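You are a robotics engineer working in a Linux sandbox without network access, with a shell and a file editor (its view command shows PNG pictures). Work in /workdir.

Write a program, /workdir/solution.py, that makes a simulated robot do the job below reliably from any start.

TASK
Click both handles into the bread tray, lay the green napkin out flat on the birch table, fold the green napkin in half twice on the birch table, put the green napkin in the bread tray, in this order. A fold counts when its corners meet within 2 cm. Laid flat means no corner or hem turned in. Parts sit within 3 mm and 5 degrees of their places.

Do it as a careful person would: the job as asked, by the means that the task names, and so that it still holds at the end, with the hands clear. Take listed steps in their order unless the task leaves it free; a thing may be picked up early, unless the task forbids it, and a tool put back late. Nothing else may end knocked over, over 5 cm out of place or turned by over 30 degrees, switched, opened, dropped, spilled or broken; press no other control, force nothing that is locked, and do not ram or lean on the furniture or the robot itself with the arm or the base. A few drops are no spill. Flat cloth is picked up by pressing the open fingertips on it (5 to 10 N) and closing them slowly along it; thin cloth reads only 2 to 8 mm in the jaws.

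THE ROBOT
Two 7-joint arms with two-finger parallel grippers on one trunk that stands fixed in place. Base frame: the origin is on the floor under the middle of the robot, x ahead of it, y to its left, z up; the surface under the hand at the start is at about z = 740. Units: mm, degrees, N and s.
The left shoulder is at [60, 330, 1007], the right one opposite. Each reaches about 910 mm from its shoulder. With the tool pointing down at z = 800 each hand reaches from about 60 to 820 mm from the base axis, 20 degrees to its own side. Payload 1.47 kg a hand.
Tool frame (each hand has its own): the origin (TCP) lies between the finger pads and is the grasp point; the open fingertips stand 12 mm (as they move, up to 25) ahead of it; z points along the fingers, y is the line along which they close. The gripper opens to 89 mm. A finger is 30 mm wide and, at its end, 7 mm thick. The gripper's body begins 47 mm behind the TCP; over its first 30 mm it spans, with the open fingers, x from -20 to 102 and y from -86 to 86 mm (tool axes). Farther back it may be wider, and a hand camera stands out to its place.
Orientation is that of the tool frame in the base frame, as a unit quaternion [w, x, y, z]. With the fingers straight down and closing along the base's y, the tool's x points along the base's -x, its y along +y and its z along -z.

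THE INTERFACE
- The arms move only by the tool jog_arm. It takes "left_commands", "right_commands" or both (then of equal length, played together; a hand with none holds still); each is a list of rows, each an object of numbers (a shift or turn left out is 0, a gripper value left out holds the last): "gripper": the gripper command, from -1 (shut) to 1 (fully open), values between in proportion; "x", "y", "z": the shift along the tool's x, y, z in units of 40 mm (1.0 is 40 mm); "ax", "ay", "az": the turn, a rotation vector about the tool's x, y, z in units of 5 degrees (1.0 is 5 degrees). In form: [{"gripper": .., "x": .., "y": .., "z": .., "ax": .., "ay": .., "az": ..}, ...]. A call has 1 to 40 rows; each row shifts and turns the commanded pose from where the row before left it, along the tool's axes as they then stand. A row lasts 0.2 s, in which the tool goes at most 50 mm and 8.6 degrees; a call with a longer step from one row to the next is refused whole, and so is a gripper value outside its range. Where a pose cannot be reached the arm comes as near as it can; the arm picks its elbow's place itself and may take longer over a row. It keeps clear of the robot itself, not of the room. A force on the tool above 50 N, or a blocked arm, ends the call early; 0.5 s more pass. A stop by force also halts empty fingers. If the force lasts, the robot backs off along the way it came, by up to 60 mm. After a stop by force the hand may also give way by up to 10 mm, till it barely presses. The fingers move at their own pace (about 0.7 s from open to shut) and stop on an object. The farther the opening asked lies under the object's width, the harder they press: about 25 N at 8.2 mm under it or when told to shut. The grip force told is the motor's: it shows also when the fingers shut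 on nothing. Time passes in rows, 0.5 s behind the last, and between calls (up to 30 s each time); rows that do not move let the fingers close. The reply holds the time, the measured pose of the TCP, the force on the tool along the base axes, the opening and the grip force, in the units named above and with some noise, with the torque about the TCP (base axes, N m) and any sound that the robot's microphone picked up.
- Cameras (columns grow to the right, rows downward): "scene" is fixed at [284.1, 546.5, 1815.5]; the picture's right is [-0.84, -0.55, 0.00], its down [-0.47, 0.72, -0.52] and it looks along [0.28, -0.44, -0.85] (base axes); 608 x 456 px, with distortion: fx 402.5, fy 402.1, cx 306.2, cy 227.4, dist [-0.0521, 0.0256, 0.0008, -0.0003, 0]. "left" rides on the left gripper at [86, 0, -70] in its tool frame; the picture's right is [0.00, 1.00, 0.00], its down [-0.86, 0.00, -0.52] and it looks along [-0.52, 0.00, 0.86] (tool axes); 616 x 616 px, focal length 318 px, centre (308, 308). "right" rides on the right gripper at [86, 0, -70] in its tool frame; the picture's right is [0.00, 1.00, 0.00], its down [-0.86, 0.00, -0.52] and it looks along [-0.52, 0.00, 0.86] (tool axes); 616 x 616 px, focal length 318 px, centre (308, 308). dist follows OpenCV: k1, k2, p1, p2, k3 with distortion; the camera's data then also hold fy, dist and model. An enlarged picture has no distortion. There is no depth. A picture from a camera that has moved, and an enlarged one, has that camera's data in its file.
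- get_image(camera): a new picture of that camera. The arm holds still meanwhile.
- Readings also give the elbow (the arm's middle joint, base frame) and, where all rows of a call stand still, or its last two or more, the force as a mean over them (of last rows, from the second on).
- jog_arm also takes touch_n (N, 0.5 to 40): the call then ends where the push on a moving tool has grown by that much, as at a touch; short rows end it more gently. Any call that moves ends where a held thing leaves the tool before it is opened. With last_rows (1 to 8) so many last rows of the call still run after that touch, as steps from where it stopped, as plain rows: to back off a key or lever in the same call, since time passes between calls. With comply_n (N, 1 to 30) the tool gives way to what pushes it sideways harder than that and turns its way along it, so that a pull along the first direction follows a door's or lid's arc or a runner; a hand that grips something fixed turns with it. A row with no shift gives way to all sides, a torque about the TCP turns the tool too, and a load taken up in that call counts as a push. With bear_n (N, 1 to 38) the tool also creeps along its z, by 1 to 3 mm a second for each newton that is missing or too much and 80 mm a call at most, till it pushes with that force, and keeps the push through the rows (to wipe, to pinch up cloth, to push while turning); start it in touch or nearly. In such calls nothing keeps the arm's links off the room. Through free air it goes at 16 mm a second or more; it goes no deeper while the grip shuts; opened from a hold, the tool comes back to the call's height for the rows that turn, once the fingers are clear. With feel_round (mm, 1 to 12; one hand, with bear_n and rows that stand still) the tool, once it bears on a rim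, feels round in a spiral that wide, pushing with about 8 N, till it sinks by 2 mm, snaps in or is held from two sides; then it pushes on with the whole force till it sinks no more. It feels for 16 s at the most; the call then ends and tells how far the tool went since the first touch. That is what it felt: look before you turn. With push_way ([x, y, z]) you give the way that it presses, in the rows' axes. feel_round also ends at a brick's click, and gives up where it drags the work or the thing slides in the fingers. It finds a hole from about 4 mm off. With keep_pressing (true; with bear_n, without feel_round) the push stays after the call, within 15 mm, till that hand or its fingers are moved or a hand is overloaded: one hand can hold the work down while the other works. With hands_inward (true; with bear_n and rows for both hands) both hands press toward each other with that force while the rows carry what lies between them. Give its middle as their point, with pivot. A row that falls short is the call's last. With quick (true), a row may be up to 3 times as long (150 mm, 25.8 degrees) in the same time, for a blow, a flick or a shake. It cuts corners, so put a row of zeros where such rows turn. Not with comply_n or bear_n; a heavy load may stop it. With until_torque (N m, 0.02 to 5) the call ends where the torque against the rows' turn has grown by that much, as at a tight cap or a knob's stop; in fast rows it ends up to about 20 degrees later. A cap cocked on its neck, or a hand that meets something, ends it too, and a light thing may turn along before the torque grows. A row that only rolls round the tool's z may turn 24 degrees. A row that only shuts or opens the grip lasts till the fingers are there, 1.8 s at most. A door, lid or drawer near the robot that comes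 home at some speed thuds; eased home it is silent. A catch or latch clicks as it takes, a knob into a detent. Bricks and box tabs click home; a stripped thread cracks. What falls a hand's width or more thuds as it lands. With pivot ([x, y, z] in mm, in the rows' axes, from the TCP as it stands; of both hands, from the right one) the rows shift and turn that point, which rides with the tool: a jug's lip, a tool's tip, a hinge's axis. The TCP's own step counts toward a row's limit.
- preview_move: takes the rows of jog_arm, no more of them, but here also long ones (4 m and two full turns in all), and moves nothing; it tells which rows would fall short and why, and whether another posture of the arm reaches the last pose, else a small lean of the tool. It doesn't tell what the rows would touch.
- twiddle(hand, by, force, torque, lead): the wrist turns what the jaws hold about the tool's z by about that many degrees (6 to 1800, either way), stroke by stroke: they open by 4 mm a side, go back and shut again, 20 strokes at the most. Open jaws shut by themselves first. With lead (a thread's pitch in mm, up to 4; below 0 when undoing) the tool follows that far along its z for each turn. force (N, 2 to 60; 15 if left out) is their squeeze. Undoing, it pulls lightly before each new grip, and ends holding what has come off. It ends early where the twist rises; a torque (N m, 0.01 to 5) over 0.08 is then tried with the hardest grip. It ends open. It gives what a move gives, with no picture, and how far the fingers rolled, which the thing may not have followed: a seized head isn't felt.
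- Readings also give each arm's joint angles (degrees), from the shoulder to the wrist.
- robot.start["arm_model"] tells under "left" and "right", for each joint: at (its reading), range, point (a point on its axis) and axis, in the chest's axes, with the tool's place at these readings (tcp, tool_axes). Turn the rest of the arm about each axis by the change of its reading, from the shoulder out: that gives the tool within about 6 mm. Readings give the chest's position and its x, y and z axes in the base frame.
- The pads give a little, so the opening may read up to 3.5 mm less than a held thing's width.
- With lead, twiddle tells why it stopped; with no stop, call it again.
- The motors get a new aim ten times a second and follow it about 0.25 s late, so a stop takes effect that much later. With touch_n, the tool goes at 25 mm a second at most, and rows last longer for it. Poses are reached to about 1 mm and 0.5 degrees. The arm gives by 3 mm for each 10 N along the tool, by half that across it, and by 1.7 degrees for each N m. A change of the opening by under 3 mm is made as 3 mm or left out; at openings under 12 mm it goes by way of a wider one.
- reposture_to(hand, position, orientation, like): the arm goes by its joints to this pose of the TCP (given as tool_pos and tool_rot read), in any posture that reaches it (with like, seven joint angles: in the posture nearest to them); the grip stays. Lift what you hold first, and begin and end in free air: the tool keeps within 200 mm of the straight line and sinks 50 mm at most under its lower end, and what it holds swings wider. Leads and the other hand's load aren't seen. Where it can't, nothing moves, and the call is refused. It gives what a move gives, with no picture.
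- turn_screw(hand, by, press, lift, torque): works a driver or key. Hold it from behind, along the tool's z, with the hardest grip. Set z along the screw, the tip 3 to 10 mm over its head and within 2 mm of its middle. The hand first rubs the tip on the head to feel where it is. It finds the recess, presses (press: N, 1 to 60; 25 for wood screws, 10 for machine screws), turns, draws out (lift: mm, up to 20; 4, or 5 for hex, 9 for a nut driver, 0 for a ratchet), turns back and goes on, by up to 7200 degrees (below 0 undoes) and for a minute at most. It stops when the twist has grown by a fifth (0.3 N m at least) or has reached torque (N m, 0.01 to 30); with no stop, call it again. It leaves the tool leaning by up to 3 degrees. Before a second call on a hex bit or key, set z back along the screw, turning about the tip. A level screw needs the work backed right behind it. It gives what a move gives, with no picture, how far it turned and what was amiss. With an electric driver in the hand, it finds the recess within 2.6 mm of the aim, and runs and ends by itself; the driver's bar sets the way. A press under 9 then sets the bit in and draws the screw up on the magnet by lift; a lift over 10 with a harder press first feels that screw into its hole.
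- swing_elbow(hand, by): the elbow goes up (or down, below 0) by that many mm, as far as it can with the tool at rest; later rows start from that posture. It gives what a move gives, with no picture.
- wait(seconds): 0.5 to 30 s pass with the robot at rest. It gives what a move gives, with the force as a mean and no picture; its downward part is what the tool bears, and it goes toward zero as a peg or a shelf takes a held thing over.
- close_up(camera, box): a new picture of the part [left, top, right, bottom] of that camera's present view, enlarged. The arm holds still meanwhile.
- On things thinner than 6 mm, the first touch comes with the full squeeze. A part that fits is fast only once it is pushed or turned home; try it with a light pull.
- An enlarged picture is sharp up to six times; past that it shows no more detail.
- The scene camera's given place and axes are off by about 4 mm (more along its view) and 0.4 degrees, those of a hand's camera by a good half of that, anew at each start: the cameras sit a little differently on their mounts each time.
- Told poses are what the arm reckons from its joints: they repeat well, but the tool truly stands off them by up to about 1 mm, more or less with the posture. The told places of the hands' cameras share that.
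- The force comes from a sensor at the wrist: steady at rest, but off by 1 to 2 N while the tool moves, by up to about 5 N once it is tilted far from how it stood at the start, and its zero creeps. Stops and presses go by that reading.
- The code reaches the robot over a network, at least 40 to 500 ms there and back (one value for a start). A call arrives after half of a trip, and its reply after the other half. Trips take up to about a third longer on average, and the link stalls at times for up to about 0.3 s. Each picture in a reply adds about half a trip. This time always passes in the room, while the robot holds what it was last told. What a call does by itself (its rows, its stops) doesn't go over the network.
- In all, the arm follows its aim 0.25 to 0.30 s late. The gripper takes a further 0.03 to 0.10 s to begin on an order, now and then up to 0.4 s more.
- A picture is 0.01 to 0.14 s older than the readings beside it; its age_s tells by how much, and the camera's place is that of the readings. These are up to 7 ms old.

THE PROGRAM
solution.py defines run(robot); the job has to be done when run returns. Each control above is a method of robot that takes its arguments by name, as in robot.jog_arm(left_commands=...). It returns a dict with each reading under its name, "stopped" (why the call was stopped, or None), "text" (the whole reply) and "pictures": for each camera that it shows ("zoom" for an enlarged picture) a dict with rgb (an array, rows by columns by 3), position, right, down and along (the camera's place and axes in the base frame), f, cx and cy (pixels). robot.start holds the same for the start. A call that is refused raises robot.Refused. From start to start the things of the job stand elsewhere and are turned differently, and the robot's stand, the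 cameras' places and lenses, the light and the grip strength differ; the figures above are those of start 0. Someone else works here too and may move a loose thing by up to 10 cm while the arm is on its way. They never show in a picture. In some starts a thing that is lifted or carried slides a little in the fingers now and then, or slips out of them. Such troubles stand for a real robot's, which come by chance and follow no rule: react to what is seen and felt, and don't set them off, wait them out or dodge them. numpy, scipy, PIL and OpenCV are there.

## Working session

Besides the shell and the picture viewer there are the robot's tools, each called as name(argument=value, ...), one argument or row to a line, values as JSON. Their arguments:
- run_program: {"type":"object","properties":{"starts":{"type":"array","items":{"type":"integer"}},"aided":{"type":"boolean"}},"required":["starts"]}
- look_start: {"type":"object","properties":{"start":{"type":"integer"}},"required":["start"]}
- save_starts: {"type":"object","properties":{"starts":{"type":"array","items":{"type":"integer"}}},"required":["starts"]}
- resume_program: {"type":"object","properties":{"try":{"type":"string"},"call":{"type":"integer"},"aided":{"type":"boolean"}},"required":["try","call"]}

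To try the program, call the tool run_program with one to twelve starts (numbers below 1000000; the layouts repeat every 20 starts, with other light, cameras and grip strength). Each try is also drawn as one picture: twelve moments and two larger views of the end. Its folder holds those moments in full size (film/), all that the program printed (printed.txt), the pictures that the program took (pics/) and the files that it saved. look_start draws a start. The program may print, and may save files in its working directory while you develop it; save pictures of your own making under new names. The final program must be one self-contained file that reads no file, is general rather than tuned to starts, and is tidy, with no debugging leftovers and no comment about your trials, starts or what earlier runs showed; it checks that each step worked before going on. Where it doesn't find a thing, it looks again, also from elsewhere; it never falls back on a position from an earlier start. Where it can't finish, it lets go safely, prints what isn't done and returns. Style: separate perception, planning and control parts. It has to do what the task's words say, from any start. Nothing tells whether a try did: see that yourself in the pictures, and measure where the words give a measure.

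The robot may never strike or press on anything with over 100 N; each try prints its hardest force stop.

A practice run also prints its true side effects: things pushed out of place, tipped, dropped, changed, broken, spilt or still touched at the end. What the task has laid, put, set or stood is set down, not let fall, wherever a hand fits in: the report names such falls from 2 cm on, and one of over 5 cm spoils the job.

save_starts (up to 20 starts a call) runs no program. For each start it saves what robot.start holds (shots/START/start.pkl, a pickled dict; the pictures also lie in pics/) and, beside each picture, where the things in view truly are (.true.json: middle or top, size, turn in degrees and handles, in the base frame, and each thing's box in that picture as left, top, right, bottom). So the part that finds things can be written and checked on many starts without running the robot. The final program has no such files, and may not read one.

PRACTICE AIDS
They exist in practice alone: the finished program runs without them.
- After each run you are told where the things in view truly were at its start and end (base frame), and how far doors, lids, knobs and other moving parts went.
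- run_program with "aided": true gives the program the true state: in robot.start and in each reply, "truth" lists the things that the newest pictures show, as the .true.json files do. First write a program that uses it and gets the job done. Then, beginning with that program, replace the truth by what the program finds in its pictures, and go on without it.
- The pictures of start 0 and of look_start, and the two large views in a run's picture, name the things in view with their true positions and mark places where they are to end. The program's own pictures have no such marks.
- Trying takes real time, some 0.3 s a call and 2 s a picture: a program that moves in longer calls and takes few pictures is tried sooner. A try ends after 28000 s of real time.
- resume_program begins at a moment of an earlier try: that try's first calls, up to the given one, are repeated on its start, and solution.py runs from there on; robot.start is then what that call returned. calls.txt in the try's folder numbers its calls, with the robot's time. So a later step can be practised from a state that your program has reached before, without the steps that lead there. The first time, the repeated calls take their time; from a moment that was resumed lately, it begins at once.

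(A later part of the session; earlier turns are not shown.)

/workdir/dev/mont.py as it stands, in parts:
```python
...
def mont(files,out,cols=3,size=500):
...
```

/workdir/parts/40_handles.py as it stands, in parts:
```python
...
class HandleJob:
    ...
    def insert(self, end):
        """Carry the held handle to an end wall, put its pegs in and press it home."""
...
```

```bash
cd /workdir && cat parts/10_see.py parts/20_plan.py; cat dev/mk.sh dev/shim.py dev/shim2.py dev/shim3.py dev/folds.py dev/pics.py
```

```text
# -------------------------------------------------------------- perception

class Picture:
    """A hand camera's picture with its geometry and colour measures."""

    def __init__(self, data):
        self.rgb = np.asarray(data["rgb"])
        self.position = np.array(data["position"], float)
        self.axes = np.array([data["right"], data["down"], data["along"]], float)
        self.focal = data["f"]
        self.centre = np.array([data["cx"], data["cy"]]) - .5
        soft = cv2.GaussianBlur(self.rgb.astype(np.float32), (0, 0), 1.) + 4.
        self.brightness = soft.mean(2)
        self.green = np.log(soft[..., 1] / soft[..., 0])
        self.yellow = np.log(soft[..., 1] / soft[..., 2])
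        self.wood = (self.yellow > .22) & (self.green < -.07) & (self.green > -.4)
        lit = self.wood & (self.brightness > 90)
        self.wood_green = float(np.median(self.green[lit])) if lit.sum() > 2000 else -.21

    def pixels(self, points):
        local = (np.asarray(points, float) - self.position) @ self.axes.T
        return self.centre + self.focal * local[..., :2] / np.maximum(local[..., 2:], 1e-3)

    def rays(self, pixels):
        flat = (np.asarray(pixels, float) - self.centre) / self.focal
        return np.concatenate([flat, np.ones_like(flat[..., :1])], -1) @ self.axes

    def on_level(self, pixels, z):
        rays = self.rays(pixels)
        scale = (z - self.position[2]) / np.minimum(rays[..., 2:], -1e-3)
        return self.position[:2] + scale * rays[..., :2]

    def sample(self, image, xy, z):
        """The image's values at the places xy on the level z (0 outside it)."""
        xy = np.asarray(xy, float)
        uv = self.pixels(np.concatenate([xy, np.full_like(xy[..., :1], z)], -1))
        return ndimage.map_coordinates(image.astype(np.float32), [uv[..., 1], uv[..., 0]], order=1)


def cloth_mask(picture):
    """Pixels of the largest green patch, or None."""
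    excess = picture.green - picture.wood_green
    sure = (excess > .29) & (picture.yellow > .1) & (picture.brightness > 25)
    sure = ndimage.binary_opening(sure, iterations=2)
    if sure.sum() < 150:
        return None
    likely = (excess > .14) & (excess + picture.yellow > .31) & (picture.brightness > 18)
    likely &= ndimage.distance_transform_edt(~sure) < picture.focal / 18
    likely = ndimage.binary_opening(ndimage.binary_closing(np.pad(likely, 3, "edge"), iterations=2))[3:-3, 3:-3]
    labels, count = ndimage.label(likely)
    if not count:
        return None
    sizes = ndimage.sum(sure, labels, range(1, count + 1))
    return ndimage.binary_fill_holes(labels == 1 + np.argmax(sizes))


@dataclass
class Corner:
    """A point of the cloth's outline that juts out."""
    index: int              # place along the outline
    tip: np.ndarray
    ahead: np.ndarray       # directions of the two edges that leave the tip
    back: np.ndarray
    run_ahead: float        # how far these edges stay straight
    run_back: float
    angle: float
    blunt: float            # how far the outline stays short of the tip
    crease: float           # strength of the folds seen near the tip
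    clean: float            # 0 to 1: how like a bare, single corner it looks

    @property
    def inward(self):
        return unit(self.ahead + self.back)


class Cloth:
    """The napkin's outline on the table, one point a millimetre, anticlockwise."""

    def __init__(self, picture, mask, level=TABLE + 1):
        self.picture, self.mask, self.level = picture, mask, level
        contours, _ = cv2.findContours(mask.astype(np.uint8), cv2.RETR_EXTERNAL, cv2.CHAIN_APPROX_NONE)
        pixels = max(contours, key=len)[:, 0].astype(float)
        points = picture.on_level(ndimage.gaussian_filter1d(pixels, 1.2, axis=0, mode="wrap"), level)
        if cv2.contourArea(points.astype(np.float32), oriented=True) < 0:
            points = points[::-1]
        closed = np.vstack([points, points[:1]])
        run = np.r_[0, np.cumsum(np.linalg.norm(np.diff(closed, axis=0), axis=1))]
        steps = np.arange(0, run[-1], 1.)
        self.outline = np.column_stack([np.interp(steps, run, closed[:, k]) for k in (0, 1)])
        moments = cv2.moments(self.outline.astype(np.float32))
        self.area = moments["m00"]
        self.middle = np.array([moments["m10"], moments["m01"]]) / max(self.area, 1.)
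        self.creases = self._crease_image()
        self.corners = self._find_corners()

    def span(self, first, last):
        step = 1 if last >= first else -1
        return self.outline[np.arange(first, last + step, step) % len(self.outline)]

    def depth(self, xy):
        """How far the place lies inside the outline (below 0: outside)."""
        return cv2.pointPolygonTest(self.outline.astype(np.float32), (float(xy[0]), float(xy[1])), True)

    def crease_near(self, tip, ahead, back, reach):
        """The strength of the folds seen within reach of a corner."""
        a, b = np.meshgrid(np.arange(reach), np.arange(reach))
        patch = (tip + a[..., None] * ahead + b[..., None] * back)[np.hypot(a, b) < reach]
        return float(np.percentile(self.picture.sample(self.creases, patch, self.level), 98))

    def _crease_image(self):
        """Change of log brightness per mm inside the cloth."""
        pixel = distance(self.picture.position, np.r_[self.middle, self.level]) / self.picture.focal
        inner = ndimage.binary_erosion(self.mask, iterations=int(3 + 3.5 / pixel))
        slope = ndimage.gaussian_gradient_magnitude(np.log(self.picture.brightness), .8 / pixel)
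        return slope / pixel * inner

    def _straight_run(self, index, step):
        for length in range(30, int(NAPKIN) + 20, 10):
            if fit_line(self.span(index + 4 * step, index + length * step))[2] > 2.5 + length / 80:
                return length - 10.
        return NAPKIN

    def _find_corners(self):
        ahead = np.roll(self.outline, -14, 0) - self.outline
        back = np.roll(self.outline, 14, 0) - self.outline
        inner = np.degrees(np.arctan2(ahead[:, 0] * back[:, 1] - ahead[:, 1] * back[:, 0],
                                      (ahead * back).sum(1))) % 360
        inner = ndimage.gaussian_filter1d(inner, 1., mode="wrap")
        peaks = (inner == ndimage.minimum_filter1d(inner, 25, mode="wrap")) & (inner < 150)
        return [self._describe(int(i)) for i in np.flatnonzero(peaks)]

    def _describe(self, index):
        p, ahead, miss_ahead = fit_line(self.span(index + 4, index + 26))
        q, back, miss_back = fit_line(self.span(index - 4, index - 26))
        tip = crossing(p, ahead, q, back)
        blunt = float(np.linalg.norm(self.span(index - 8, index + 8) - tip, axis=1).min())
        if blunt > 4:
            tip = self.outline[index]
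        angle = angle_between(ahead, back)
        crease = self.crease_near(tip, ahead, back, 45.)
        flaws = np.array([(angle - 90) / 16, max(blunt - 1.3, 0) / 1.5,
                          max(max(miss_ahead, miss_back) - .8, 0) / 1.5, min(max(crease - .02, 0) / .04, 1.4)])
        return Corner(index, tip, ahead, back, self._straight_run(index, 1), self._straight_run(index, -1),
                      angle, blunt, crease, float(1 / (1 + flaws @ flaws)))


# ---------------------------------------------------------------- planning

REACH = 628.            # farthest that the wrist may be from the shoulder


def wrist_distance(hand, p):
    along = tool_axes(p)[:, 2]
    offset = p[:3] - 247. * along - SHOULDER[hand]
    height = offset @ along
    return math.hypot(height, np.linalg.norm(offset - height * along) - 76.)


def outward(hand, xy):
    return unit(np.asarray(xy[:2], float) - SHOULDER[hand][:2])


def easy_yaw(hand, xy):
    """The yaw in the middle of the wrist's range."""
    return 180. + heading(outward(hand, xy))


def leaned_to_reach(hand, p):
    """The pose with its fingers tilted outward, just enough for the arm to get there."""
    p = p.copy()
    for _ in range(50):
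        if wrist_distance(hand, p) <= REACH + 10:
            break
        p[4:6] += outward(hand, p)
    return p


def rows_needed(a, b, step, turn):
    swing = math.degrees(Rotation.from_matrix(tool_axes(a).T @ tool_axes(b)).magnitude())
    return max(1, math.ceil(distance(a[:3], b[:3]) / step), math.ceil(max(distance(a[3:], b[3:]), swing) / turn))


def paths_in_step(routes, step, turn):
    """Each hand's poses row by row along its route, all of them passing their stops together."""
    paths = {hand: route[:1] for hand, route in routes.items()}
    for k in range(max(map(len, routes.values())) - 1):
        legs = {hand: (r[min(k, len(r) - 1)], r[min(k + 1, len(r) - 1)]) for hand, r in routes.items()}
        count = max(rows_needed(a, b, step, turn) for a, b in legs.values())
        for hand, (a, b) in legs.items():
            paths[hand] += [a + (b - a) * (i + 1) / count for i in range(count)]
    return paths


def remaining(paths, poses, step, turn):
    """What is left of the paths for hands that were stopped at these poses."""
    misses = sum(np.linalg.norm(np.array(path) - poses[hand], axis=1) for hand, path in paths.items())
    following = min(np.argmin(misses) + 1, len(misses) - 1)
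    return paths_in_step({hand: [poses[hand], *path[following:]] for hand, path in paths.items()}, step, turn)


def viewing_pose(hand, xy, away, yaw=None, tilt=0.):
    """A pose from which the hand camera sees xy above its fingers, as steeply as it can."""
    yaw = easy_yaw(hand, xy) if yaw is None else yaw
    side = -direction(yaw)
    while True:
        p = pose(xy, TABLE, yaw, side * (15. + tilt))
        ray = lean_matrix(side * tilt) @ [0., 0., -1.]
        p[:3] -= away * ray + tool_axes(p) @ CAMERA_IN_TOOL
        if wrist_distance(hand, p) < REACH - 8 or tilt > 45:
            return p
        tilt += 3.


def bar_grip(handle, near_yaw, depth=2.):
    """The pose that grips the middle of a handle's bar from its back."""
    options = [pose_of(handle.bar + depth * handle.axes[:, 2], handle.axes * [side, side, 1], near_yaw)
               for side in (1, -1)]
    return min(options, key=lambda p: abs(p[3] - near_yaw))


def backed_off(p, by):
    """The pose drawn back along its fingers."""
    return np.r_[p[:3] - by * tool_axes(p)[:, 2], p[3:]]


def seating_pose(tcp, axes, handle, middle, across, near_yaw):
    """The tool's pose at which the held handle stands on its collars over a pair of holes."""
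    goal = seated_handle(middle, middle[2], heading(across))
    if goal.axes[:, 0] @ handle.axes[:, 0] < 0:
        goal.axes = goal.axes * [-1, -1, 1]
    turn = goal.axes @ handle.axes.T
    return pose_of(goal.bar + turn @ (tcp - handle.bar), turn @ axes, near_yaw)


def lying_grips(handle):
    """Places on a lying handle for the fingertips, each with the line along which they close."""
    legs = [(handle.points([side * PEG_SPACING / 2, 0, 24]), handle.axes[:2, 0]) for side in (1, -1)]
    return [(handle.bar, handle.axes[:2, 2])] + legs


#!/bin/bash
# mk.sh FILES... : parts + files + shims (+ $EXTRA)
cd /workdir; cat parts/[0-5]*.py "$@" dev/shim.py dev/shim2.py dev/shim3.py $EXTRA > solution.py; python3 -c "import ast;ast.parse(open('solution.py').read());import solution"; date


# ---- development shim
import sys, time, pickle, traceback
class _Dbg:
    n = 0
    truth = None
    arms = None
def _truth(name):
    return [t for t in (_Dbg.truth or []) if t["name"] == name]
_call = Arms.call
def _logged(self, name, **a):
    _Dbg.arms = self
    _Dbg.calls = getattr(_Dbg, "calls", 0) + 1
    r = _call(self, name, **a)
    if r.get("truth") is not None: _Dbg.truth = r["truth"]
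    if name not in ("get_image", "close_up", "preview_move"):
        extra = [l for l in r["text"].split("\n") if not l.startswith(("left_", "right_", "chest", "time", "left joints", "right joints"))]
        hs = [h for h in HANDS if h + "_commands" in a or a.get("hand") == h] or HANDS
        print("    #%d t=%.1f %s %s" % (_Dbg.calls, r["time"], name, {k: v for k, v in a.items() if "commands" not in k} or ""),
              *["| %s %s F%s M%s g%.1f/%.0f" % (h[0], np.round(self.pose(h), 1).tolist(), np.round(self.force(h), 1).tolist(), r[h + "_moment"], self.gap(h), r[h + "_gripper_force"]) for h in hs], *extra)
    return r
Arms.call = _logged
def draw_cloth(c, name, truth=None, marks=()):
    S = .8; half = 250
    g = np.arange(-half, half, S); m = c.middle
    X, Y = np.meshgrid(m[0] - g, m[1] - g, indexing="ij")
    uv = c.picture.pixels(np.dstack([X, Y, np.full_like(X, c.level)])).astype(np.float32)
    im = cv2.remap((255 * (c.picture.rgb / 255.) ** .7).astype(np.uint8), uv[..., 0], uv[..., 1], cv2.INTER_CUBIC)
    px = lambda q: (int((m[1] - q[1] + half) / S), int((m[0] - q[0] + half) / S))
    for k in c.corners:
        cv2.circle(im, px(k.tip), 3, (0, 0, 255), -1)
        cv2.putText(im, "%.2f" % k.clean, px(k.tip - 22 * k.inward + [-4, 20]), 0, .55, (0, 0, 200), 2)
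    if truth:
        for k, q in enumerate(truth["own_corners"]):
            u = px(c.picture.on_level(c.picture.pixels(q), c.level))
            cv2.circle(im, u, 9, (255, 0, 0), 2)
        cv2.putText(im, "open %.2f" % truth["lies_open"], (5, im.shape[0] - 10), 0, .7, (255, 0, 0), 2)
    cv2.putText(im, "%.2f (%d,%d)" % (c.area / NAPKIN ** 2, *m), (250, im.shape[0] - 10), 0, .7, (0, 0, 255), 2)
    for q in marks: cv2.drawMarker(im, px(q), (255, 255, 0), 0, 14, 2)
    cv2.imwrite(name, im[..., ::-1])
_pinit = Picture.__init__
def _pkeep(self, data):
    _pinit(self, data); self.data = data
Picture.__init__ = _pkeep
def note_cloth(c, tag=""):
    _Dbg.n += 1
    t = (_truth("green napkin") or [None])[0]
    name = "c%02d" % _Dbg.n
    pickle.dump((c.picture.data, t, c.level), open(name + ".pkl", "wb"))
    draw_cloth(c, name + ".png", t)
    print(name, tag, "area %.2f" % (c.area / NAPKIN ** 2), "true", t and np.array(t["own_corners"]).astype(int).tolist(), t and t["lies_open"])
_run = run
def run(robot):
    out = sys.stdout
    sys.stdout = open("log.txt", "w", buffering=1)
    _Dbg.truth = robot.start.get("truth")
    t0 = time.time()
    try:
        _run(robot)
    except Exception:
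        print(traceback.format_exc()); print(traceback.format_exc().strip().split("\n")[-1][-60:], file=out)
    finally:
        sys.stdout.close(); sys.stdout = out
        print("real %d s;" % (time.time() - t0), *[l for l in open("log.txt").read().split("\n") if l.startswith("!")])
def scene(arms, point, size=400, tag=""):
    if not hasattr(_Dbg, "scene"):
        _Dbg.scene = Picture(arms.call("get_image", camera="scene")["pictures"]["scene"])
    P = _Dbg.scene; u = P.pixels(point); s = int(P.focal * size / distance(P.position, point))
    l, t = int(np.clip(u[0] - s / 2, 0, 608 - s)), int(np.clip(u[1] - s / 2, 0, 456 - s))
    im = arms.call("close_up", camera="scene", box=[l, t, l + s, t + s])["pictures"]["zoom"]["rgb"]
    _snaps[0] += 1
    cv2.imwrite("s%02d_sc_%s.png" % (_snaps[0], tag), (255 * (np.asarray(im) / 255.) ** .7).astype(np.uint8)[::-1, ::-1, ::-1])
    print("> scene", tag, _true())
def side(arms, point, size=330, tag=""):
    """the left camera, from wherever it is"""
    R = arms.axes("left"); pos = arms.place("left") + R @ CAMERA_IN_TOOL
    snap(arms, "left", size, tag, point); print("> side", tag, _true())
def scene(arms, point, size=400, tag=""):
    if not hasattr(_Dbg, "scene"):
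        _Dbg.scene = Picture(arms.call("get_image", camera="scene")["pictures"]["scene"])
    P = _Dbg.scene; u = P.pixels(point); s = int(P.focal * size / distance(P.position, point))
    l, t = int(np.clip(u[0] - s / 2, 0, 608 - s)), int(np.clip(u[1] - s / 2, 0, 456 - s))
    im = arms.call("close_up", camera="scene", box=[l, t, l + s, t + s])["pictures"]["zoom"]["rgb"]
    _snaps[0] += 1
    cv2.imwrite("s%02d_sc_%s.png" % (_snaps[0], tag), (255 * (np.asarray(im) / 255.) ** .7).astype(np.uint8)[::-1, ::-1, ::-1])
    print("> scene", tag, _true())
def side(arms, point, size=330, tag=""):
    """the left camera, from wherever it is"""
    R = arms.axes("left"); pos = arms.place("left") + R @ CAMERA_IN_TOOL
    snap(arms, "left", size, tag, point); print("> side", tag, _true())
_snaps = [0]
def snap(arms, hand, size=110, tag="", point=None):
    R = arms.axes(hand); pos = arms.place(hand) + R @ CAMERA_IN_TOOL
    point = arms.place(hand) + 20 * R[:, 2] if point is None else point
    loc = np.array([R[:, 1], R @ [-.856, 0, -.517], R @ [-.517, 0, .856]]) @ (point - pos)
    u = 308 + 318 * loc[:2] / loc[2]; s = int(np.clip(318 * size / loc[2], 40, 616))
    l, t = np.clip(u - s / 2, 0, 616 - s).astype(int).tolist()
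    im = arms.call("close_up", camera=hand, box=[l, t, l + s, t + s])["pictures"]["zoom"]["rgb"]
    _snaps[0] += 1
    im = (255 * (np.asarray(im) / 255.) ** .7).astype(np.uint8)
    cv2.imwrite("s%02d_%s_%s.png" % (_snaps[0], hand[0], tag), im[::-1, ::-1, ::-1])
def _wrap(cls, name, before=None, after=None):
    f = getattr(cls, name)
    def g(self, *a, **k):
        if before: before(self, *a, **k)
        r = f(self, *a, **k)
        if after: after(self, r, *a, **k)
        return r
    setattr(cls, name, g)
def _true():
    t = (_truth("green napkin") or [None])[0]
    return t and np.array(t["own_corners"]).astype(int).tolist()
def _spread():
    c = _true()
    return c and round(max(distance(a, np.array(b)) for a in c for b in c))
def _viewed(job, c, *a, **k):
    if c is None: return
    note_cloth(c, a[0])
    q = Quad(c); print("q  t=%d" % job.arms.reading["time"], q.corners.round().astype(int).tolist(), "sides", q.sides.round(), "gaps", q.gaps.round(), "waves", np.round(q.waves), "cr", (q.creases * 1000).round(), "bulge", round(q.bulge * 1000))
    _Dbg.quad = q
_wrap(NapkinJob, "view", after=_viewed)
for _n in ("relay", "hang", "lay", "shake_out", "iron_corners", "fetch_back", "put_away"):
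    _wrap(NapkinJob, _n, before=lambda self, *a, _n=_n, **k: print("> " + _n, *[round(x, 1) for x in a if isinstance(x, (int, float))], *[x for x in a if isinstance(x, list)], *["pair %.2f %d %d" % (x.score, x.turn, x.body) for x in a if isinstance(x, Pair)]))
def _corner_shots(job, hand, ks, tag):
    for k in ks:
        snap(job.arms, hand, 90, tag + str(k), np.r_[_Dbg.quad.corners[k], 748])
def _folded(job, r, quad, fold):
    print("! fold", fold.layers, r is not None, "t=%d" % job.arms.reading["time"], _spread() if fold.layers == 2 else "")
    if r is not None and CORNERS: _corner_shots(job, "left", (2, 3) if fold.layers == 1 else (2,), "f%d_" % fold.layers)
def _put(job, r, quad):
    print("! put", r, "t=%d" % job.arms.reading["time"], _spread())
    if CORNERS: _corner_shots(job, "right", (2,), "put")
CORNERS = True
_wrap(NapkinJob, "flatten", after=lambda self, r: print("! flat t=%d" % self.arms.reading["time"]))
_wrap(NapkinJob, "fold", after=_folded)
_wrap(NapkinJob, "put_away", after=_put)
_wrap(ClothHands, "pinch", after=lambda self, r, P, *a: print("> pinched", r, {h[0]: (p.anchor.round().tolist(), round(heading(p.out)), self.arms.gap(h)) for h, p in P.items()}))
_corner_near = corner_near
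def corner_near(picture, tip, *a):
    r = _corner_near(picture, tip, *a); print("> corner", tip.round(1), "->", None if r is None else r.round(1), "true", _true()); return r
_cloth_left = cloth_left
def cloth_left(*a):
    r = _cloth_left(*a); print("> left behind", r, _true()); return r
np.set_printoptions(precision=1, suppress=True, linewidth=200)
def _h(h): return None if h is None else "bar %s tilt %.1f miss %.2f" % (h.bar.round(1), h.tilt, h.miss)
_held = held_handle
def held_handle(picture, tcp, axes):
    h = _held(picture, tcp, axes); print("> held", (axes.T @ (h.bar - tcp)).round(1), "tip", (axes.T @ (h.points([0, 0, 59]) - tcp)).round(1), "miss %.2f" % h.miss); return h
_fs = find_socket
def find_socket(*a):
    r = _fs(*a); print("> socket", r and r[0].round(1)); return r
for _n in ("fetch_standing", "fetch_loose", "insert", "is_fast", "hand_over", "lay_down"):
    _wrap(HandleJob, _n, after=lambda self, r, *a, _n=_n, **k: print("> did", _n, r, "t=%d" % self.arms.reading["time"]))
import sys,glob,re,numpy as np,json
for d in sorted(glob.glob(f'/workdir/runs/{sys.argv[1]}_*'),key=lambda d:int(d.split('start')[1])):
    L=open(d+'/log.txt').read().split('\n'); last=None; out=[]
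    for i,l in enumerate(L):
        if m:=re.match(r'c(\d+) \w+ area [\d.]+ true (\[.*\]) ',l): last=(int(m[1]),np.array(json.loads(m[2])))
        if l.startswith('! flat'): c=last[1]; out.append('c%d hems %s'%(last[0],np.linalg.norm(c-np.roll(c,1,0),axis=1).round().astype(int)))
        if l.startswith('! fold 1 True'):
            c0=c; c=last[1]; 
            near=sorted(np.argsort(c0[:,0])[:2],key=lambda k:c0[k,1]); far=sorted(np.argsort(c0[:,0])[2:],key=lambda k:c0[k,1])
            out.append('| F1 near %s far %s'%(c[near[0]]-c[near[1]],c[far[0]]-c[far[1]])); order=[far[0],near[0],near[1]]; base=far[1]
        if l.startswith('! fold 2 True'): c=last[1]; out.append('| F2 '+' '.join(str(c[k]-c[base]) for k in order)+' max %d'%max(np.linalg.norm(a-b) for a in c for b in c))
    if out and 'F2' in out[-1]: c=last[1]; out.append('| end '+' '.join(str(c[k]-c[base]) for k in order)+' max %d'%max(np.linalg.norm(a-b) for a in c for b in c))
    if out: print(d.split('start')[1]+':',re.sub(r'\[ +','[',re.sub(' +',' ',' '.join(out))))
# pics.py RUN cols size start:k,k,k ... (or start:all)
import sys,glob; sys.path.insert(0,'/workdir/dev'); from mont import mont
run,cols,size=sys.argv[1],int(sys.argv[2]),int(sys.argv[3]); fs=[]
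for a in sys.argv[4:]:
    s,l=a.split(':'); d=f'/workdir/runs/{run}_start{s}'
    fs+=sorted(glob.glob(d+'/c[0-9][0-9].png')) if l=='all' else [f'{d}/c{int(k):02d}.png' if k.isdigit() else glob.glob(f'{d}/{k}*.png')[0] for k in l.split(',')]
mont(fs,'/workdir/tmp/m.png',cols,size)
```

```bash
cd /workdir && python3 dev/folds.py 040; ls runs/040_start19/ | head -50; python3 - <<'E'
import sys,glob; sys.path.insert(0,'/workdir/dev'); from mont import mont
fs=[]
for s in (0,6,10,18,19):
    fs+=sorted(glob.glob(f'/workdir/runs/040_start{s}/s*.png'))
print(len(fs))
mont(fs,'/workdir/tmp/m.png',4,380)
E
```

```text
0: c10 hems [353 348 345 352] | F1 near [2 1 0] far [-5 7 4] | F2 [-3 6 0] [2 3 14] [-2 6 13] max 15 | end [21 -1 0] [17 -2 12] [14 3 12] max 21
1: c13 hems [345 343 355 354] | F1 near [4 -40 1] far [4 -44 -4] | F2 [5 -59 -3] [0 -51 0] [-14 2 -3] max 63 | end [56 -10 4] [66 -72 -9] [64 -45 -7] max 98
3: c18 hems [349 356 351 348] | F1 near [5 2 1] far [-5 5 9]
6: c9 hems [352 350 349 353] | F1 near [4 -5 0] far [1 -2 10] | F2 [1 0 3] [1 -2 11] [-5 5 8] max 11 | end [34 13 1] [45 20 9] [48 14 11] max 51
10: c12 hems [357 349 348 352] | F1 near [5 -5 13] far [1 4 4] | F2 [2 3 0] [4 3 3] [0 3 12] max 12 | end [14 22 0] [16 19 8] [6 26 13] max 29
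13: c9 hems [355 347 351 353] | F1 near [4 -10 -1] far [-1 1 3]
15: c17 hems [354 347 352 352] | F1 near [15 23 11] far [-9 15 6] | F2 [-7 17 6] [3 14 6] [-12 -12 16] max 31 | end [13 2 8] [18 0 14] [7 -30 12] max 33
16: c11 hems [351 354 348 356] | F1 near [2 -2 5] far [-3 2 0]
17: c11 hems [351 353 355 353] | F1 near [2 -1 2] far [-10 -10 16] | F2 [-5 2 5] [-4 2 12] [-23 5 3] max 23 | end [4 5 5] [4 10 11] [-8 22 2] max 23
18: c22 hems [355 349 347 354] | F1 near [11 5 3] far [1 -5 0] | F2 [3 -7 0] [-2 3 10] [-11 1 9] max 18 | end [35 -57 -3] [35 -24 1] [33 -7 6] max 66
19: c6 hems [354 355 350 351] | F1 near [3 -13 16] far [-6 2 6] | F2 [-5 4 1] [-5 0 6] [-15 -5 7] max 17 | end [-6 20 0] [-3 17 6] [-14 32 5] max 35
c01.pkl
c01.png
c02.pkl
c02.png
c03.pkl
c03.png
c04.pkl
c04.png
c05.pkl
c05.png
c06.pkl
c06.png
c07.pkl
c07.png
c08.pkl
c08.png
c09.pkl
c09.png
calls.txt
film
film.png
log.txt
pics
printed.txt
s01_l_f1_2.png
s02_l_f1_3.png
s03_l_f2_2.png
s04_r_put2.png
solution.py
20
```

View /workdir/tmp/m.png

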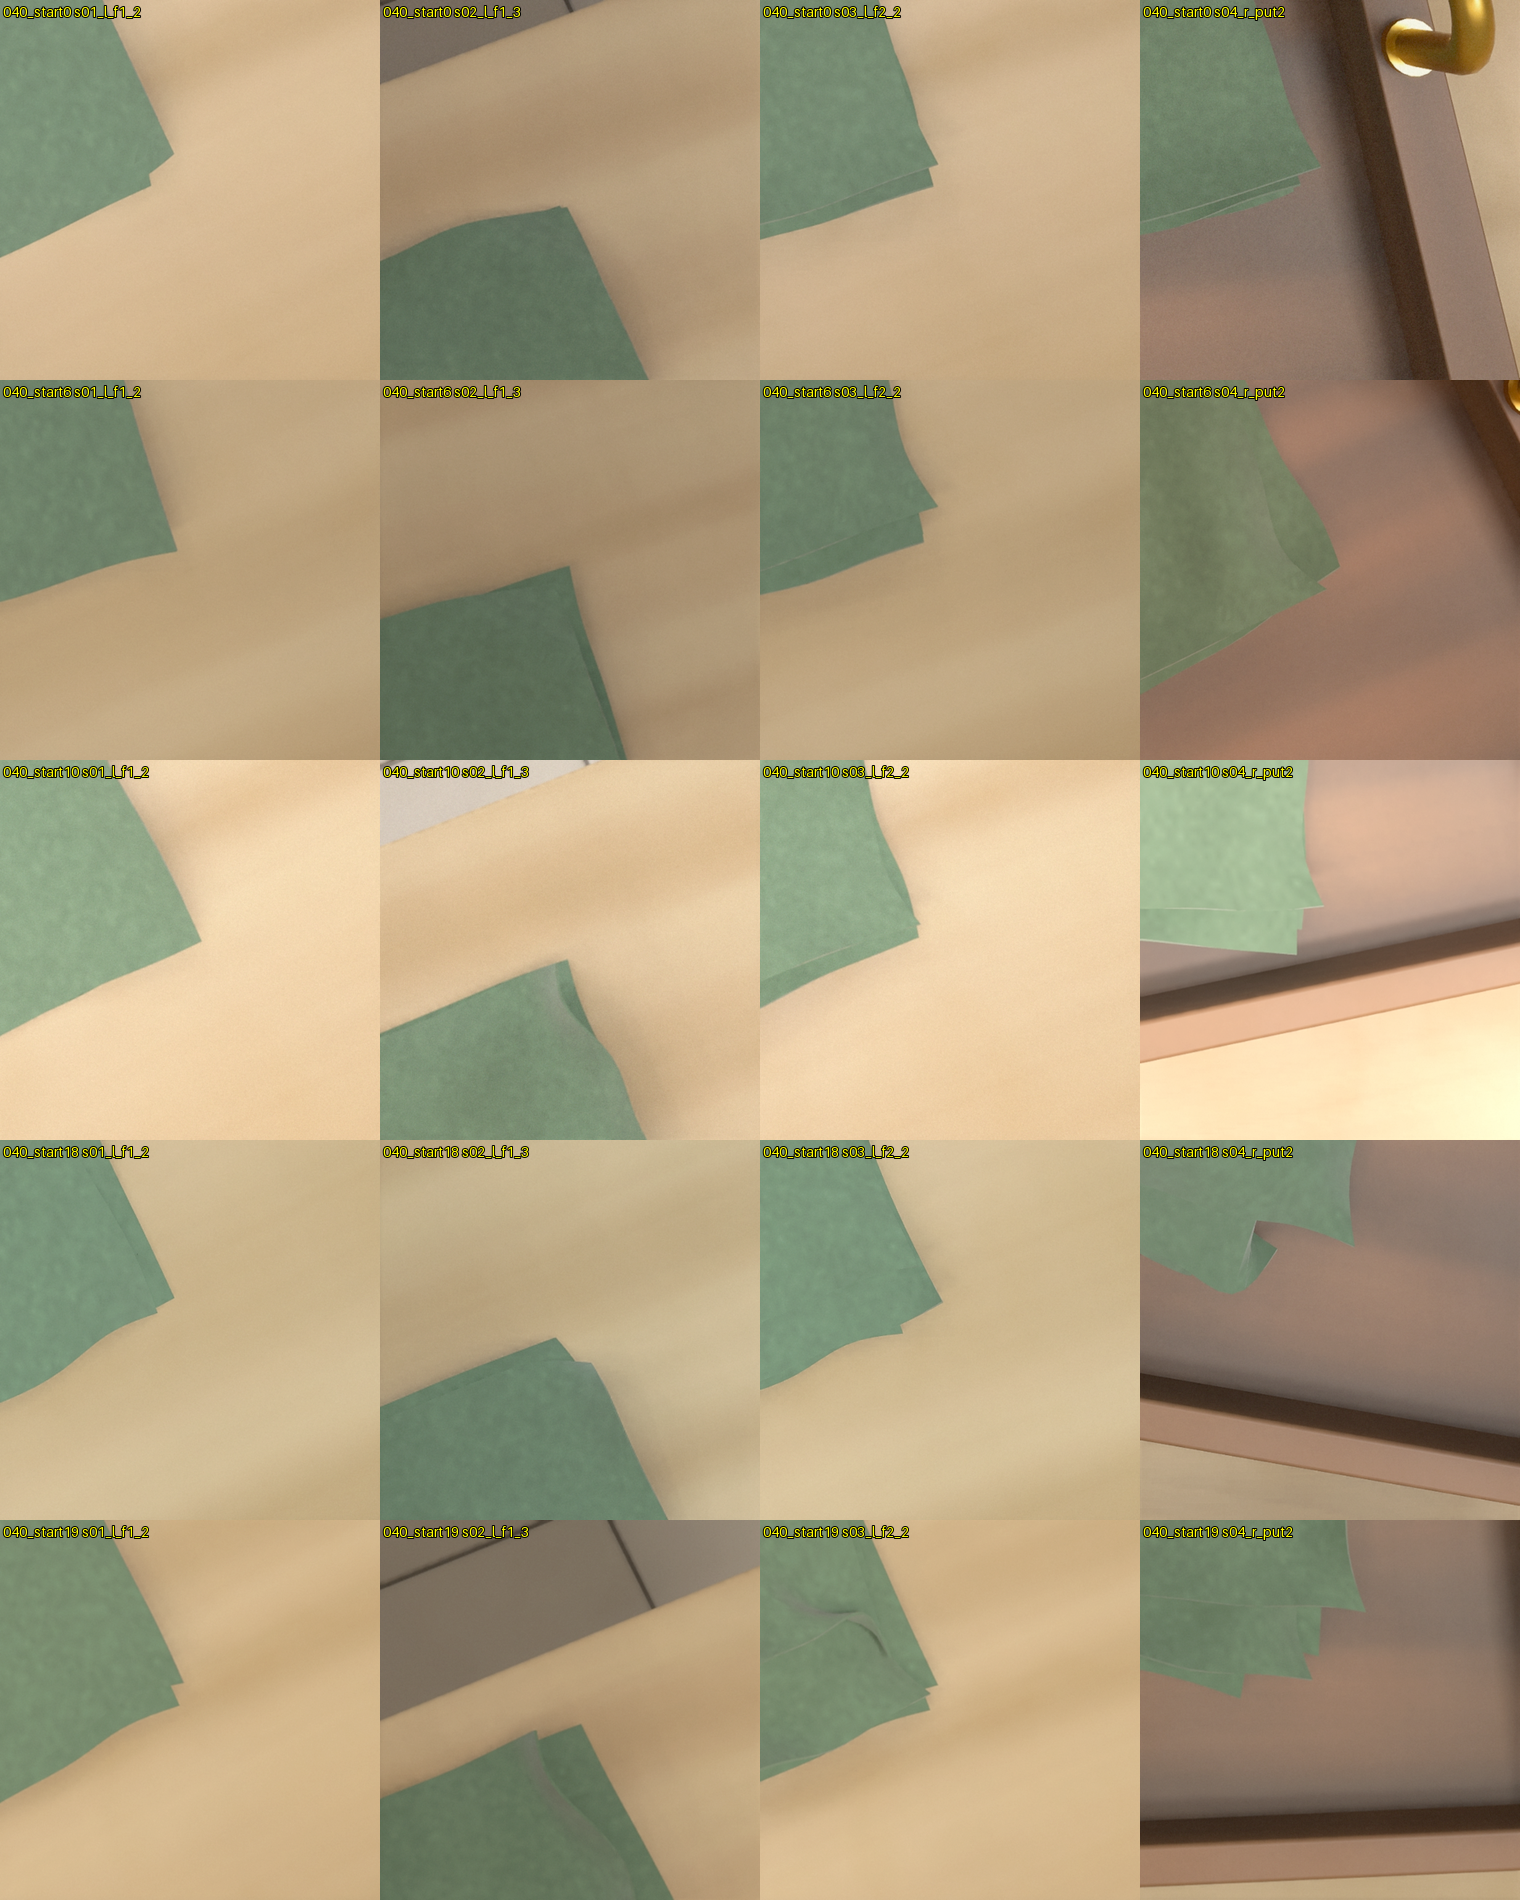

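```bash
cd /workdir && ls runs | grep -E '^03[0-8]' | tr '\n' ' '; for d in runs/03[2-8]*; do echo "== $d"; grep -E '^> (scene|side)' $d/log.txt | cut -c1-150 | head -8; done; for s in 0 6 10 18 19; do echo start $s; grep -n -B4 '^! fold 2' runs/040_start$s/log.txt | grep -E '#[0-9]+' | cut -c1-60; grep -c . runs/040_start$s/calls.txt; done
```

```text
030_start0 030_start1 030_start10 030_start11 030_start12 030_start2 030_start3 030_start5 030_start6 030_start7 030_start8 030_start9 031_start0 031_start1 031_start10 031_start11 031_start12 031_start2 031_start3 031_start7 031_start8 031_start9 032_start4 033_start4 034_start4 035_start4 036_start12 037_start12 038_start12 == runs/032_start4
== runs/033_start4
== runs/034_start4
== runs/035_start4
== runs/036_start12
> side pinched [[647, 249, 752], [646, 252, 741], [647, 256, 742], [652, 242, 742]]
> side hang [[649, 252, 751], [651, 255, 741], [651, 259, 742], [658, 246, 743]]
> scene hang [[649, 252, 751], [651, 255, 741], [651, 259, 742], [657, 246, 743]]
> side lay0 [[535, -373, 789], [508, -369, 781], [494, -286, 746], [553, -333, 741]]
> side lay1 [[524, -380, 778], [499, -372, 769], [496, -289, 741], [553, -334, 741]]
> side lay2 [[522, -384, 772], [501, -369, 775], [499, -288, 741], [556, -338, 741]]
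> side lay3 [[509, -393, 785], [498, -373, 778], [500, -288, 741], [559, -345, 744]]
> side lay4 [[470, -407, 763], [472, -388, 763], [519, -309, 741], [546, -376, 741]]
== runs/037_start12
> side rising [[459, 126, 750], [454, 128, 741], [453, 132, 742], [462, 120, 742]]
> side hang [[396, -9, 798], [385, -21, 799], [384, -20, 795], [399, -21, 798]]
> scene hang [[394, -9, 798], [383, -20, 799], [382, -19, 795], [396, -22, 798]]
> side lay0 [[468, -321, 753], [457, -331, 762], [455, -328, 750], [470, -332, 753]]
> side lay1 [[456, -318, 752], [446, -329, 763], [447, -319, 751], [459, -322, 752]]
> side lay2 [[458, -343, 778], [431, -358, 766], [445, -348, 777], [455, -353, 773]]
> side lay3 [[434, -357, 763], [419, -365, 749], [428, -358, 751], [439, -364, 749]]
> side lay4 [[436, -372, 759], [421, -370, 749], [430, -368, 751], [441, -377, 749]]
== runs/038_start12
start 0
279-    #248 t=527.8 jog_arm  | l [621.3, 235.0, 850.6, 267.
280-    #249 t=531.3 jog_arm  | l [492.4, 185.7, 1030.8, 161
271
start 6
260-    #234 t=495.6 jog_arm  | l [617.2, 234.6, 853.7, 264.
261-    #235 t=499.4 jog_arm  | l [484.8, 187.7, 1029.8, 161
257
start 10
308-    #276 t=583.6 jog_arm  | l [622.0, 229.4, 852.9, 270.
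309-    #277 t=587.3 jog_arm  | l [497.7, 177.9, 1031.1, 161
299
start 18
447-    #395 t=809.9 jog_arm  | l [618.2, 231.0, 852.7, 269.
448-    #396 t=813.4 jog_arm  | l [493.7, 177.8, 1030.7, 160
418
start 19
197-    #180 t=344.9 jog_arm  | l [593.6, 240.0, 853.1, 272.
198-    #181 t=349.3 jog_arm  | l [474.0, 186.0, 1030.1, 160
203
```

```bash
cd /workdir && grep -A60 '^! fold 1' runs/040_start19/log.txt | cut -c1-330 | sed 's/M\[[^]]*\]//g' | head -64; tail -32 runs/040_start19/calls.txt | cut -c1-100 | head -22
```

```text
! fold 1 True t=307 
    #158 t=313.4 jog_arm  | l [281.8, 229.7, 807.1, 272.4, 1.7, -0.0] F[0.3, -0.2, 0.5]  g44.3/0 | r [288.0, 83.0, 805.9, 92.6, 2.1, 0.2] F[-0.1, 0.2, -0.5]  g44.0/0
> corner [269.2 243.1] -> [265.5 247. ] true [[268, 246, 741], [625, 251, 745], [619, 253, 751], [271, 233, 757]]
> corner [276.9  69.1] -> [272.3  71. ] true [[268, 246, 741], [625, 251, 745], [619, 253, 751], [271, 233, 757]]
    #161 t=315.7 jog_arm  | l [279.4, 234.2, 767.9, 272.3, 1.9, -0.0] F[0.3, -0.1, 0.8]  g44.3/0 | r [285.0, 84.3, 767.3, 92.6, 1.7, -0.2] F[-0.2, 0.3, -0.3]  g44.0/0
    #162 t=319.4 jog_arm {'bear_n': 15.0} | l [293.7, 234.0, 765.5, 272.4, 5.8, 0.0] F[-6.7, -0.1, 18.3]  g8.9/2 | r [296.7, 87.6, 766.1, 92.8, 5.2, 0.6] F[-6.6, 0.9, 12.8]  g12.4/10
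    #163 t=320.6 jog_arm  | l [293.5, 234.4, 765.9, 272.4, 5.9, 0.2] F[0.0, -0.3, 1.9]  g8.1/0 | r [298.2, 87.1, 766.3, 92.8, 5.5, 0.5] F[-2.7, 2.1, 5.7]  g12.4/11
    #164 t=321.6 jog_arm  | l [293.4, 234.3, 766.1, 272.4, 5.9, 0.2] F[0.1, -0.7, 1.4]  g2.7/18 | r [298.3, 87.1, 766.2, 92.8, 5.5, 0.3] F[-3.8, 1.5, 6.0]  g11.1/28
    #165 t=323.6 jog_arm  | r [297.8, 87.0, 766.3, 92.8, 5.5, 0.3] F[-0.6, 0.1, 1.7]  g11.6/28
    #166 t=324.9 jog_arm  | r [298.2, 86.8, 766.3, 92.8, 5.4, 0.4] F[-0.8, 0.4, 1.3]  g11.6/28
> pinched True {'l': ([300.0, 235.0], -177, 2.7), 'r': ([306.0, 86.0], -177, 11.6)}
    #167 t=326.5 jog_arm  | l [355.1, 235.7, 837.0, 272.4, -0.3, -0.0] F[0.0, -0.6, 0.7]  g2.7/18 | r [359.5, 85.7, 833.9, 92.4, 0.3, -0.3] F[-0.2, 0.7, -0.5]  g11.6/28
> left behind False [[356, 239, 823], [620, 252, 745], [614, 253, 752], [355, 240, 820]]
> left behind False [[356, 239, 822], [620, 252, 745], [614, 253, 752], [355, 240, 820]]
    #170 t=330.1 jog_arm  | l [553.6, 238.0, 817.0, 271.1, 0.2, 0.2] F[0.1, -0.3, 0.7]  g2.7/18 | r [558.0, 91.3, 816.2, 91.4, -0.1, 0.1] F[-0.1, 0.7, -0.2]  g11.6/28
> corner [625.  252.9] -> [615.5 253.7] true [[555, 242, 803], [620, 252, 745], [615, 253, 751], [554, 242, 800]]
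> corner [628.8  77.5] -> [623.7  80.9] true [[555, 242, 803], [620, 252, 745], [615, 253, 751], [554, 242, 800]]
    #173 t=332.4 jog_arm  | l [587.1, 239.3, 771.9, 273.0, -0.1, -0.1] F[0.1, -0.4, 1.1]  g2.7/18 | r [593.2, 92.6, 772.0, 92.4, 0.1, -0.1] F[-0.1, 0.4, -0.1]  g11.6/28
    #174 t=333.8 jog_arm  | l [600.7, 239.7, 771.9, 273.0, -0.2, -0.1] F[0.0, 0.1, 0.7]  g30.0/0 | r [606.9, 93.9, 771.8, 92.9, 0.1, -0.1] F[-0.5, 0.2, -0.4]  g29.7/0
    #175 t=334.8 jog_arm  | l [601.7, 239.9, 807.4, 272.5, 0.1, -0.2] F[-0.2, -0.1, 0.5]  g30.0/0 | r [608.5, 92.3, 807.6, 92.4, 0.0, -0.2] F[0.1, 0.2, -0.6]  g29.7/0
    #176 t=336.8 jog_arm  | l [569.6, 238.7, 770.7, 272.7, 3.9, 0.4] F[0.1, -0.1, 0.8]  g2.4/0 | r [574.8, 92.0, 770.9, 92.8, 3.8, 0.3] F[0.1, 0.0, -0.1]  g3.2/0
    #177 t=338.8 jog_arm {'bear_n': 5} | l [570.1, 238.4, 767.5, 272.5, 4.0, 0.3] F[-0.5, 0.1, 3.0]  g2.4/0 | r [576.0, 92.5, 767.6, 92.8, 3.9, 0.6] F[-0.9, -0.1, 3.6]  g3.2/0
    #178 t=339.8 jog_arm  | l [573.5, 238.3, 767.8, 272.5, 4.0, 0.3] F[-1.0, 0.1, 5.0]  g8.9/0 | r [579.0, 93.0, 767.8, 92.8, 3.5, 0.3] F[-1.5, -0.6, 5.4]  g8.9/0
    #179 t=343.6 jog_arm {'bear_n': 6} | l [594.9, 239.3, 765.5, 272.6, 0.9, -0.1] F[-1.4, 0.0, 6.1]  g50.0/2 | r [600.1, 94.5, 765.5, 92.8, 0.7, 0.3] F[-1.6, -0.4, 6.2]  g50.0/2
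    #180 t=344.9 jog_arm  | l [593.6, 240.0, 853.1, 272.8, 1.2, -0.1] F[0.3, -0.2, 0.8]  g49.7/0 | r [600.0, 93.0, 850.9, 92.7, 0.9, 0.1] F[-0.3, 0.3, -0.3]  g49.7/0
    #181 t=349.3 jog_arm  | l [474.0, 186.0, 1030.1, 160.6, 14.2, -4.9] F[0.1, -0.1, 0.7]  g88.8/0 | r [381.2, -329.0, 1020.1, 189.8, -0.1, 0.2] F[-0.1, 0.5, -0.6]  g49.7/0
c08 left area 0.25 true [[605, 247, 750], [620, 252, 743], [615, 256, 744], [615, 252, 749]] 0.26
q  t=349 [[448, 73], [623, 82], [619, 256], [441, 251]] sides [175. 174. 178. 179.] gaps [2. 0. 4. 1.] waves [0. 0. 1. 0.] cr [20. 54. 67. 20.] bulge 23
! fold 2 True t=349 17
    #185 t=351.3 jog_arm  | r [422.4, -388.2, 1109.8, 180.2, 14.9, -0.2] F[0.0, 0.4, -0.4]  g88.3/0
> put_away
    #187 t=354.2 jog_arm  | l [380.2, 378.2, 1020.2, 170.0, -0.1, 0.0] F[0.1, 0.0, 0.7]  g88.8/0
    #188 t=357.7 jog_arm  | r [457.2, 83.4, 813.2, 137.7, 0.7, 0.6] F[0.1, 0.2, -0.7]  g43.5/0
> corner [448.5  72.7] -> [446.   72.1] true [[605, 247, 750], [620, 252, 743], [615, 256, 744], [615, 252, 749]]
    #190 t=359.5 jog_arm  | r [455.6, 81.6, 766.8, 137.7, 2.3, 2.8] F[-0.4, 0.3, 0.3]  g44.0/1
    #191 t=362.7 jog_arm {'bear_n': 15.0} | r [465.8, 91.8, 766.5, 137.7, 7.6, 8.4] F[-6.0, -5.8, 15.1]  g7.6/3
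    #192 t=363.9 jog_arm  | r [465.9, 91.9, 766.5, 137.8, 7.6, 8.4] F[-3.2, -3.0, 7.9]  g7.3/1
    #193 t=364.9 jog_arm  | r [466.7, 93.2, 766.0, 137.8, 7.7, 8.6] F[-1.4, -1.2, 6.4]  g2.7/23
> pinched True {'r': ([470.0, 99.0], -132, 2.7)}
    #194 t=369.5 jog_arm  | r [409.4, -21.3, 1035.4, 137.7, -0.0, -0.1] F[-0.1, 0.1, -0.6]  g2.7/23
    #195 t=372.9 jog_arm  | r [594.1, -302.6, 1039.4, 122.9, 0.2, -0.1] F[0.1, 0.0, -0.7]  g2.7/23
    #196 t=378.3 jog_arm  | r [340.5, -437.2, 785.1, 123.0, -0.4, -0.0] F[0.0, 0.5, 0.0]  g2.7/23
    #197 t=379.9 jog_arm  | r [340.6, -437.1, 785.2, 123.1, -0.4, -0.0] F[-0.1, 0.4, -0.3]  g29.7/0
    #198 t=381.0 jog_arm  | r [340.1, -437.1, 875.1, 123.0, -0.1, -0.1] F[-0.4, 0.1, -0.2]  g29.7/0
    #199 t=383.0 jog_arm  | r [353.8, -379.1, 1030.3, 170.9, 14.5, -2.1] F[-0.1, 0.1, 0.0]  g88.3/0
c09 right area 0.23 true [[504, -320, 757], [518, -352, 752], [512, -332, 752], [515, -335, 758]] 0.22
q  t=383 [[301, -456], [465, -490], [525, -331], [371, -284]] sides [167. 170. 161. 185.] gaps [9. 4. 9. 9.] waves [ 2. 10.  5.  4.] cr [20. 97. 45. 19.] bulge 30
! put True t=383 35
    #203 t=385.5 jog_arm  | l [379.8, 380.8, 1020.1, 170.1, -0.1, 0.0] F[0.3, 0.2, 0.7]  g88.8/0 | r [379.9, -329.9, 1020.2, 190.0, 0.0, -0.1] F[-0.3, 0.2, -0.1]  g88.3/0
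172 330.4 s get_image
173 332.4 s jog_arm
174 333.8 s jog_arm
175 334.8 s jog_arm
176 336.8 s jog_arm
177 338.8 s jog_arm
178 339.8 s jog_arm
179 343.6 s jog_arm
180 344.9 s jog_arm
181 349.3 s jog_arm
182 349.4 s get_image
183 349.6 s close_up
184 349.9 s close_up
185 351.3 s jog_arm
186 351.4 s get_image
187 354.2 s jog_arm
188 357.7 s jog_arm
189 357.8 s get_image
190 359.5 s jog_arm
191 362.7 s jog_arm
192 363.9 s jog_arm
193 364.9 s jog_arm
```

```bash
cd /workdir && grep -n -A22 '^class Tray' parts/11_see_parts.py; grep -h '^> pinched' runs/040_start*/log.txt | grep -v "'l'" | awk '{print $NF}' | tr '\n' ' '; echo; for s in 0 1 3 6 10 13 15 16 17 18 19; do echo -n "$s: "; awk '/^! flat/{f=1} f&&/^> pinched/{print}' runs/040_start$s/log.txt | sed -E 's/\(\[[^]]*\], -?[0-9]+, //g; s/> pinched//' | tr '\n' ' '; echo; done; cat dev/e23.py; cat dev/mock2.py
```

```text
150:class Tray:
151-    """The tray's middle, and the direction from its right end wall to its left one."""
152-    middle: np.ndarray
153-    along: np.ndarray
154-
155-    def socket(self, end):
156-        """The middle between the two holes of the right (-1) or left (1) end wall."""
157-        return self.middle + end * SOCKET_OFFSET * self.along
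158-
159-    def local(self, xy):
160-        """A place as seen from the middle: toward the left end wall, and toward the near wall."""
161-        return (np.asarray(xy)[..., :2] - self.middle) @ np.c_[self.along, left_of(self.along)]
162-
163-    def depth(self, xy):
164-        """How far a place lies inside the tray's outline (below 0: outside)."""
165-        return (np.array(TRAY_SIZE) / 2 - np.abs(self.local(xy))).min(-1)
166-
167-
168-def find_tray(picture, near, reach=220.):
169-    """The dark rectangle of the tray's size within reach of a place, or None."""
170-    light = np.log(picture.brightness)
171-    half = np.array(TRAY_SIZE) / 2
172-
2.0)} 3.1)} 2.1)} 2.1)} 1.9)} 3.1)} 1.9)} 2.4)} 1.6)} 2.4)} 2.8)} 2.1)} 2.1)} 2.0)} 2.9)} 8.1)} 2.0)} 3.2)} 1.9)} 2.7)} 1.9)} 1.8)} 1.6)} 3.1)} 
0:  True {'l': 2.0), 'r': 2.0)}  True {'l': 10.1), 'r': 3.1)}  True {'r': 3.1)} 
1:  True {'l': 2.1), 'r': 2.1)}  True {'l': 2.1), 'r': 3.7)}  True {'r': 2.1)} 
3:  True {'l': 2.5), 'r': 1.9)}  True {'l': 9.9), 'r': 3.1)} 
6:  True {'l': 1.9), 'r': 1.9)}  True {'l': 3.1), 'r': 3.7)}  True {'r': 3.1)} 
10:  True {'l': 1.9), 'r': 1.9)}  True {'l': 2.9), 'r': 3.6)}  True {'r': 3.1)} 
13:  True {'l': 2.4), 'r': 1.6)}  True {'l': 3.2), 'r': 1.9)} 
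15:  True {'l': 2.0), 'r': 2.0)}  True {'l': 2.4), 'r': 2.4)}  True {'r': 2.8)} 
16:  True {'l': 2.1), 'r': 10.9)}  True {'l': 8.8), 'r': 3.6)} 
17:  True {'l': 2.0), 'r': 1.6)}  True {'l': 2.0), 'r': 9.6)}  True {'r': 2.9)} 
18:  True {'l': 1.6), 'r': 2.0)}  True {'l': 10.8), 'r': 9.2)}  True {'r': 3.2)} 
19:  True {'l': 1.9), 'r': 1.9)}  True {'l': 2.7), 'r': 11.6)}  True {'r': 2.7)} 
def run(robot):
    arms = Arms(robot); job = NapkinJob(arms); H = job.hands
    def look(tag):
        arms.move({"left": arms.shifted("left", z=35)}, rest=1)
        snap(arms, "left", 80, tag, np.array([640., 245., 745.])); print("!", tag, _true())
    p = Pinch(np.array([632., 238.]), np.array([1., 0]), 5., 270.)
    H.hover({"left": p}, 40); arms.move({"left": p.pose(5, TABLE + 20)}); look("before")
    for f, n in ((8, 8), (25, 22)):
        arms.move({"left": p.pose(5, TABLE + 6)}, step=14)
        arms.jog({"left": [{}] * n}, bear_n=f)
        look("press%d" % f)
    p = Pinch(np.array([621., 238.]), np.array([1., 0]), 5., 270.)
    arms.move({"left": [p.pose(5, TABLE + 25), p.pose(5, TABLE + 6)]}, step=14)
    arms.jog({"left": [{}] * 12}, bear_n=25)
    look("foot")
import sys; sys.path.insert(0,'/workdir/dev'); from mock import *
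import inspect
tri=[[290,-150],[540,80],[290,300]]; sq=[[285,-95],[637,-95],[637,257],[285,257]]; h1=[[285,80],[637,80],[637,257],[285,257]]; h2=[[460,80],[637,80],[637,257],[460,257]]
intray=[[290,-570],[467,-570],[467,-393],[290,-393]]
state=dict(shape=heap)
class M(Mock):
    def get_image(s,camera):
        st=[f.function for f in inspect.stack()]
        sh=wedge if 'take_tip' in st else tri if 'take_neighbour' in st else state['shape']
        s.shapes=[sh]; return Mock.get_image(s,camera)
def after(cls,name,*shapes):
    f=getattr(cls,name); it=iter(shapes)
    def g(*a,**k):
        r=f(*a,**k); state['shape']=next(it); return r
    setattr(cls,name,g)
N=S.NapkinJob
after(N,'shake_out',flat,flat,flat); after(N,'relay',sq,sq); after(N,'carry_edge',h1,h2,h1,h2); after(S,'laying_poses',intray,intray)
S.finger_offset=lambda *a: 0.
S.cloth_left=lambda *a: False
verdicts=iter([False,True]); f=S.lies_in_tray; S.lies_in_tray=lambda *a: (print('in tray',f(*a)),next(verdicts))[1]
S.find_tray=lambda *a: S.Tray(np.array([379.,-484]),np.array([0,1.]))
def hrun(self): self.overview([450,-410])
S.HandleJob.run=hrun
os.makedirs('/workdir/tmp/mock',exist_ok=True); os.chdir('/workdir/tmp/mock'); S.run(M([heap],1))
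```

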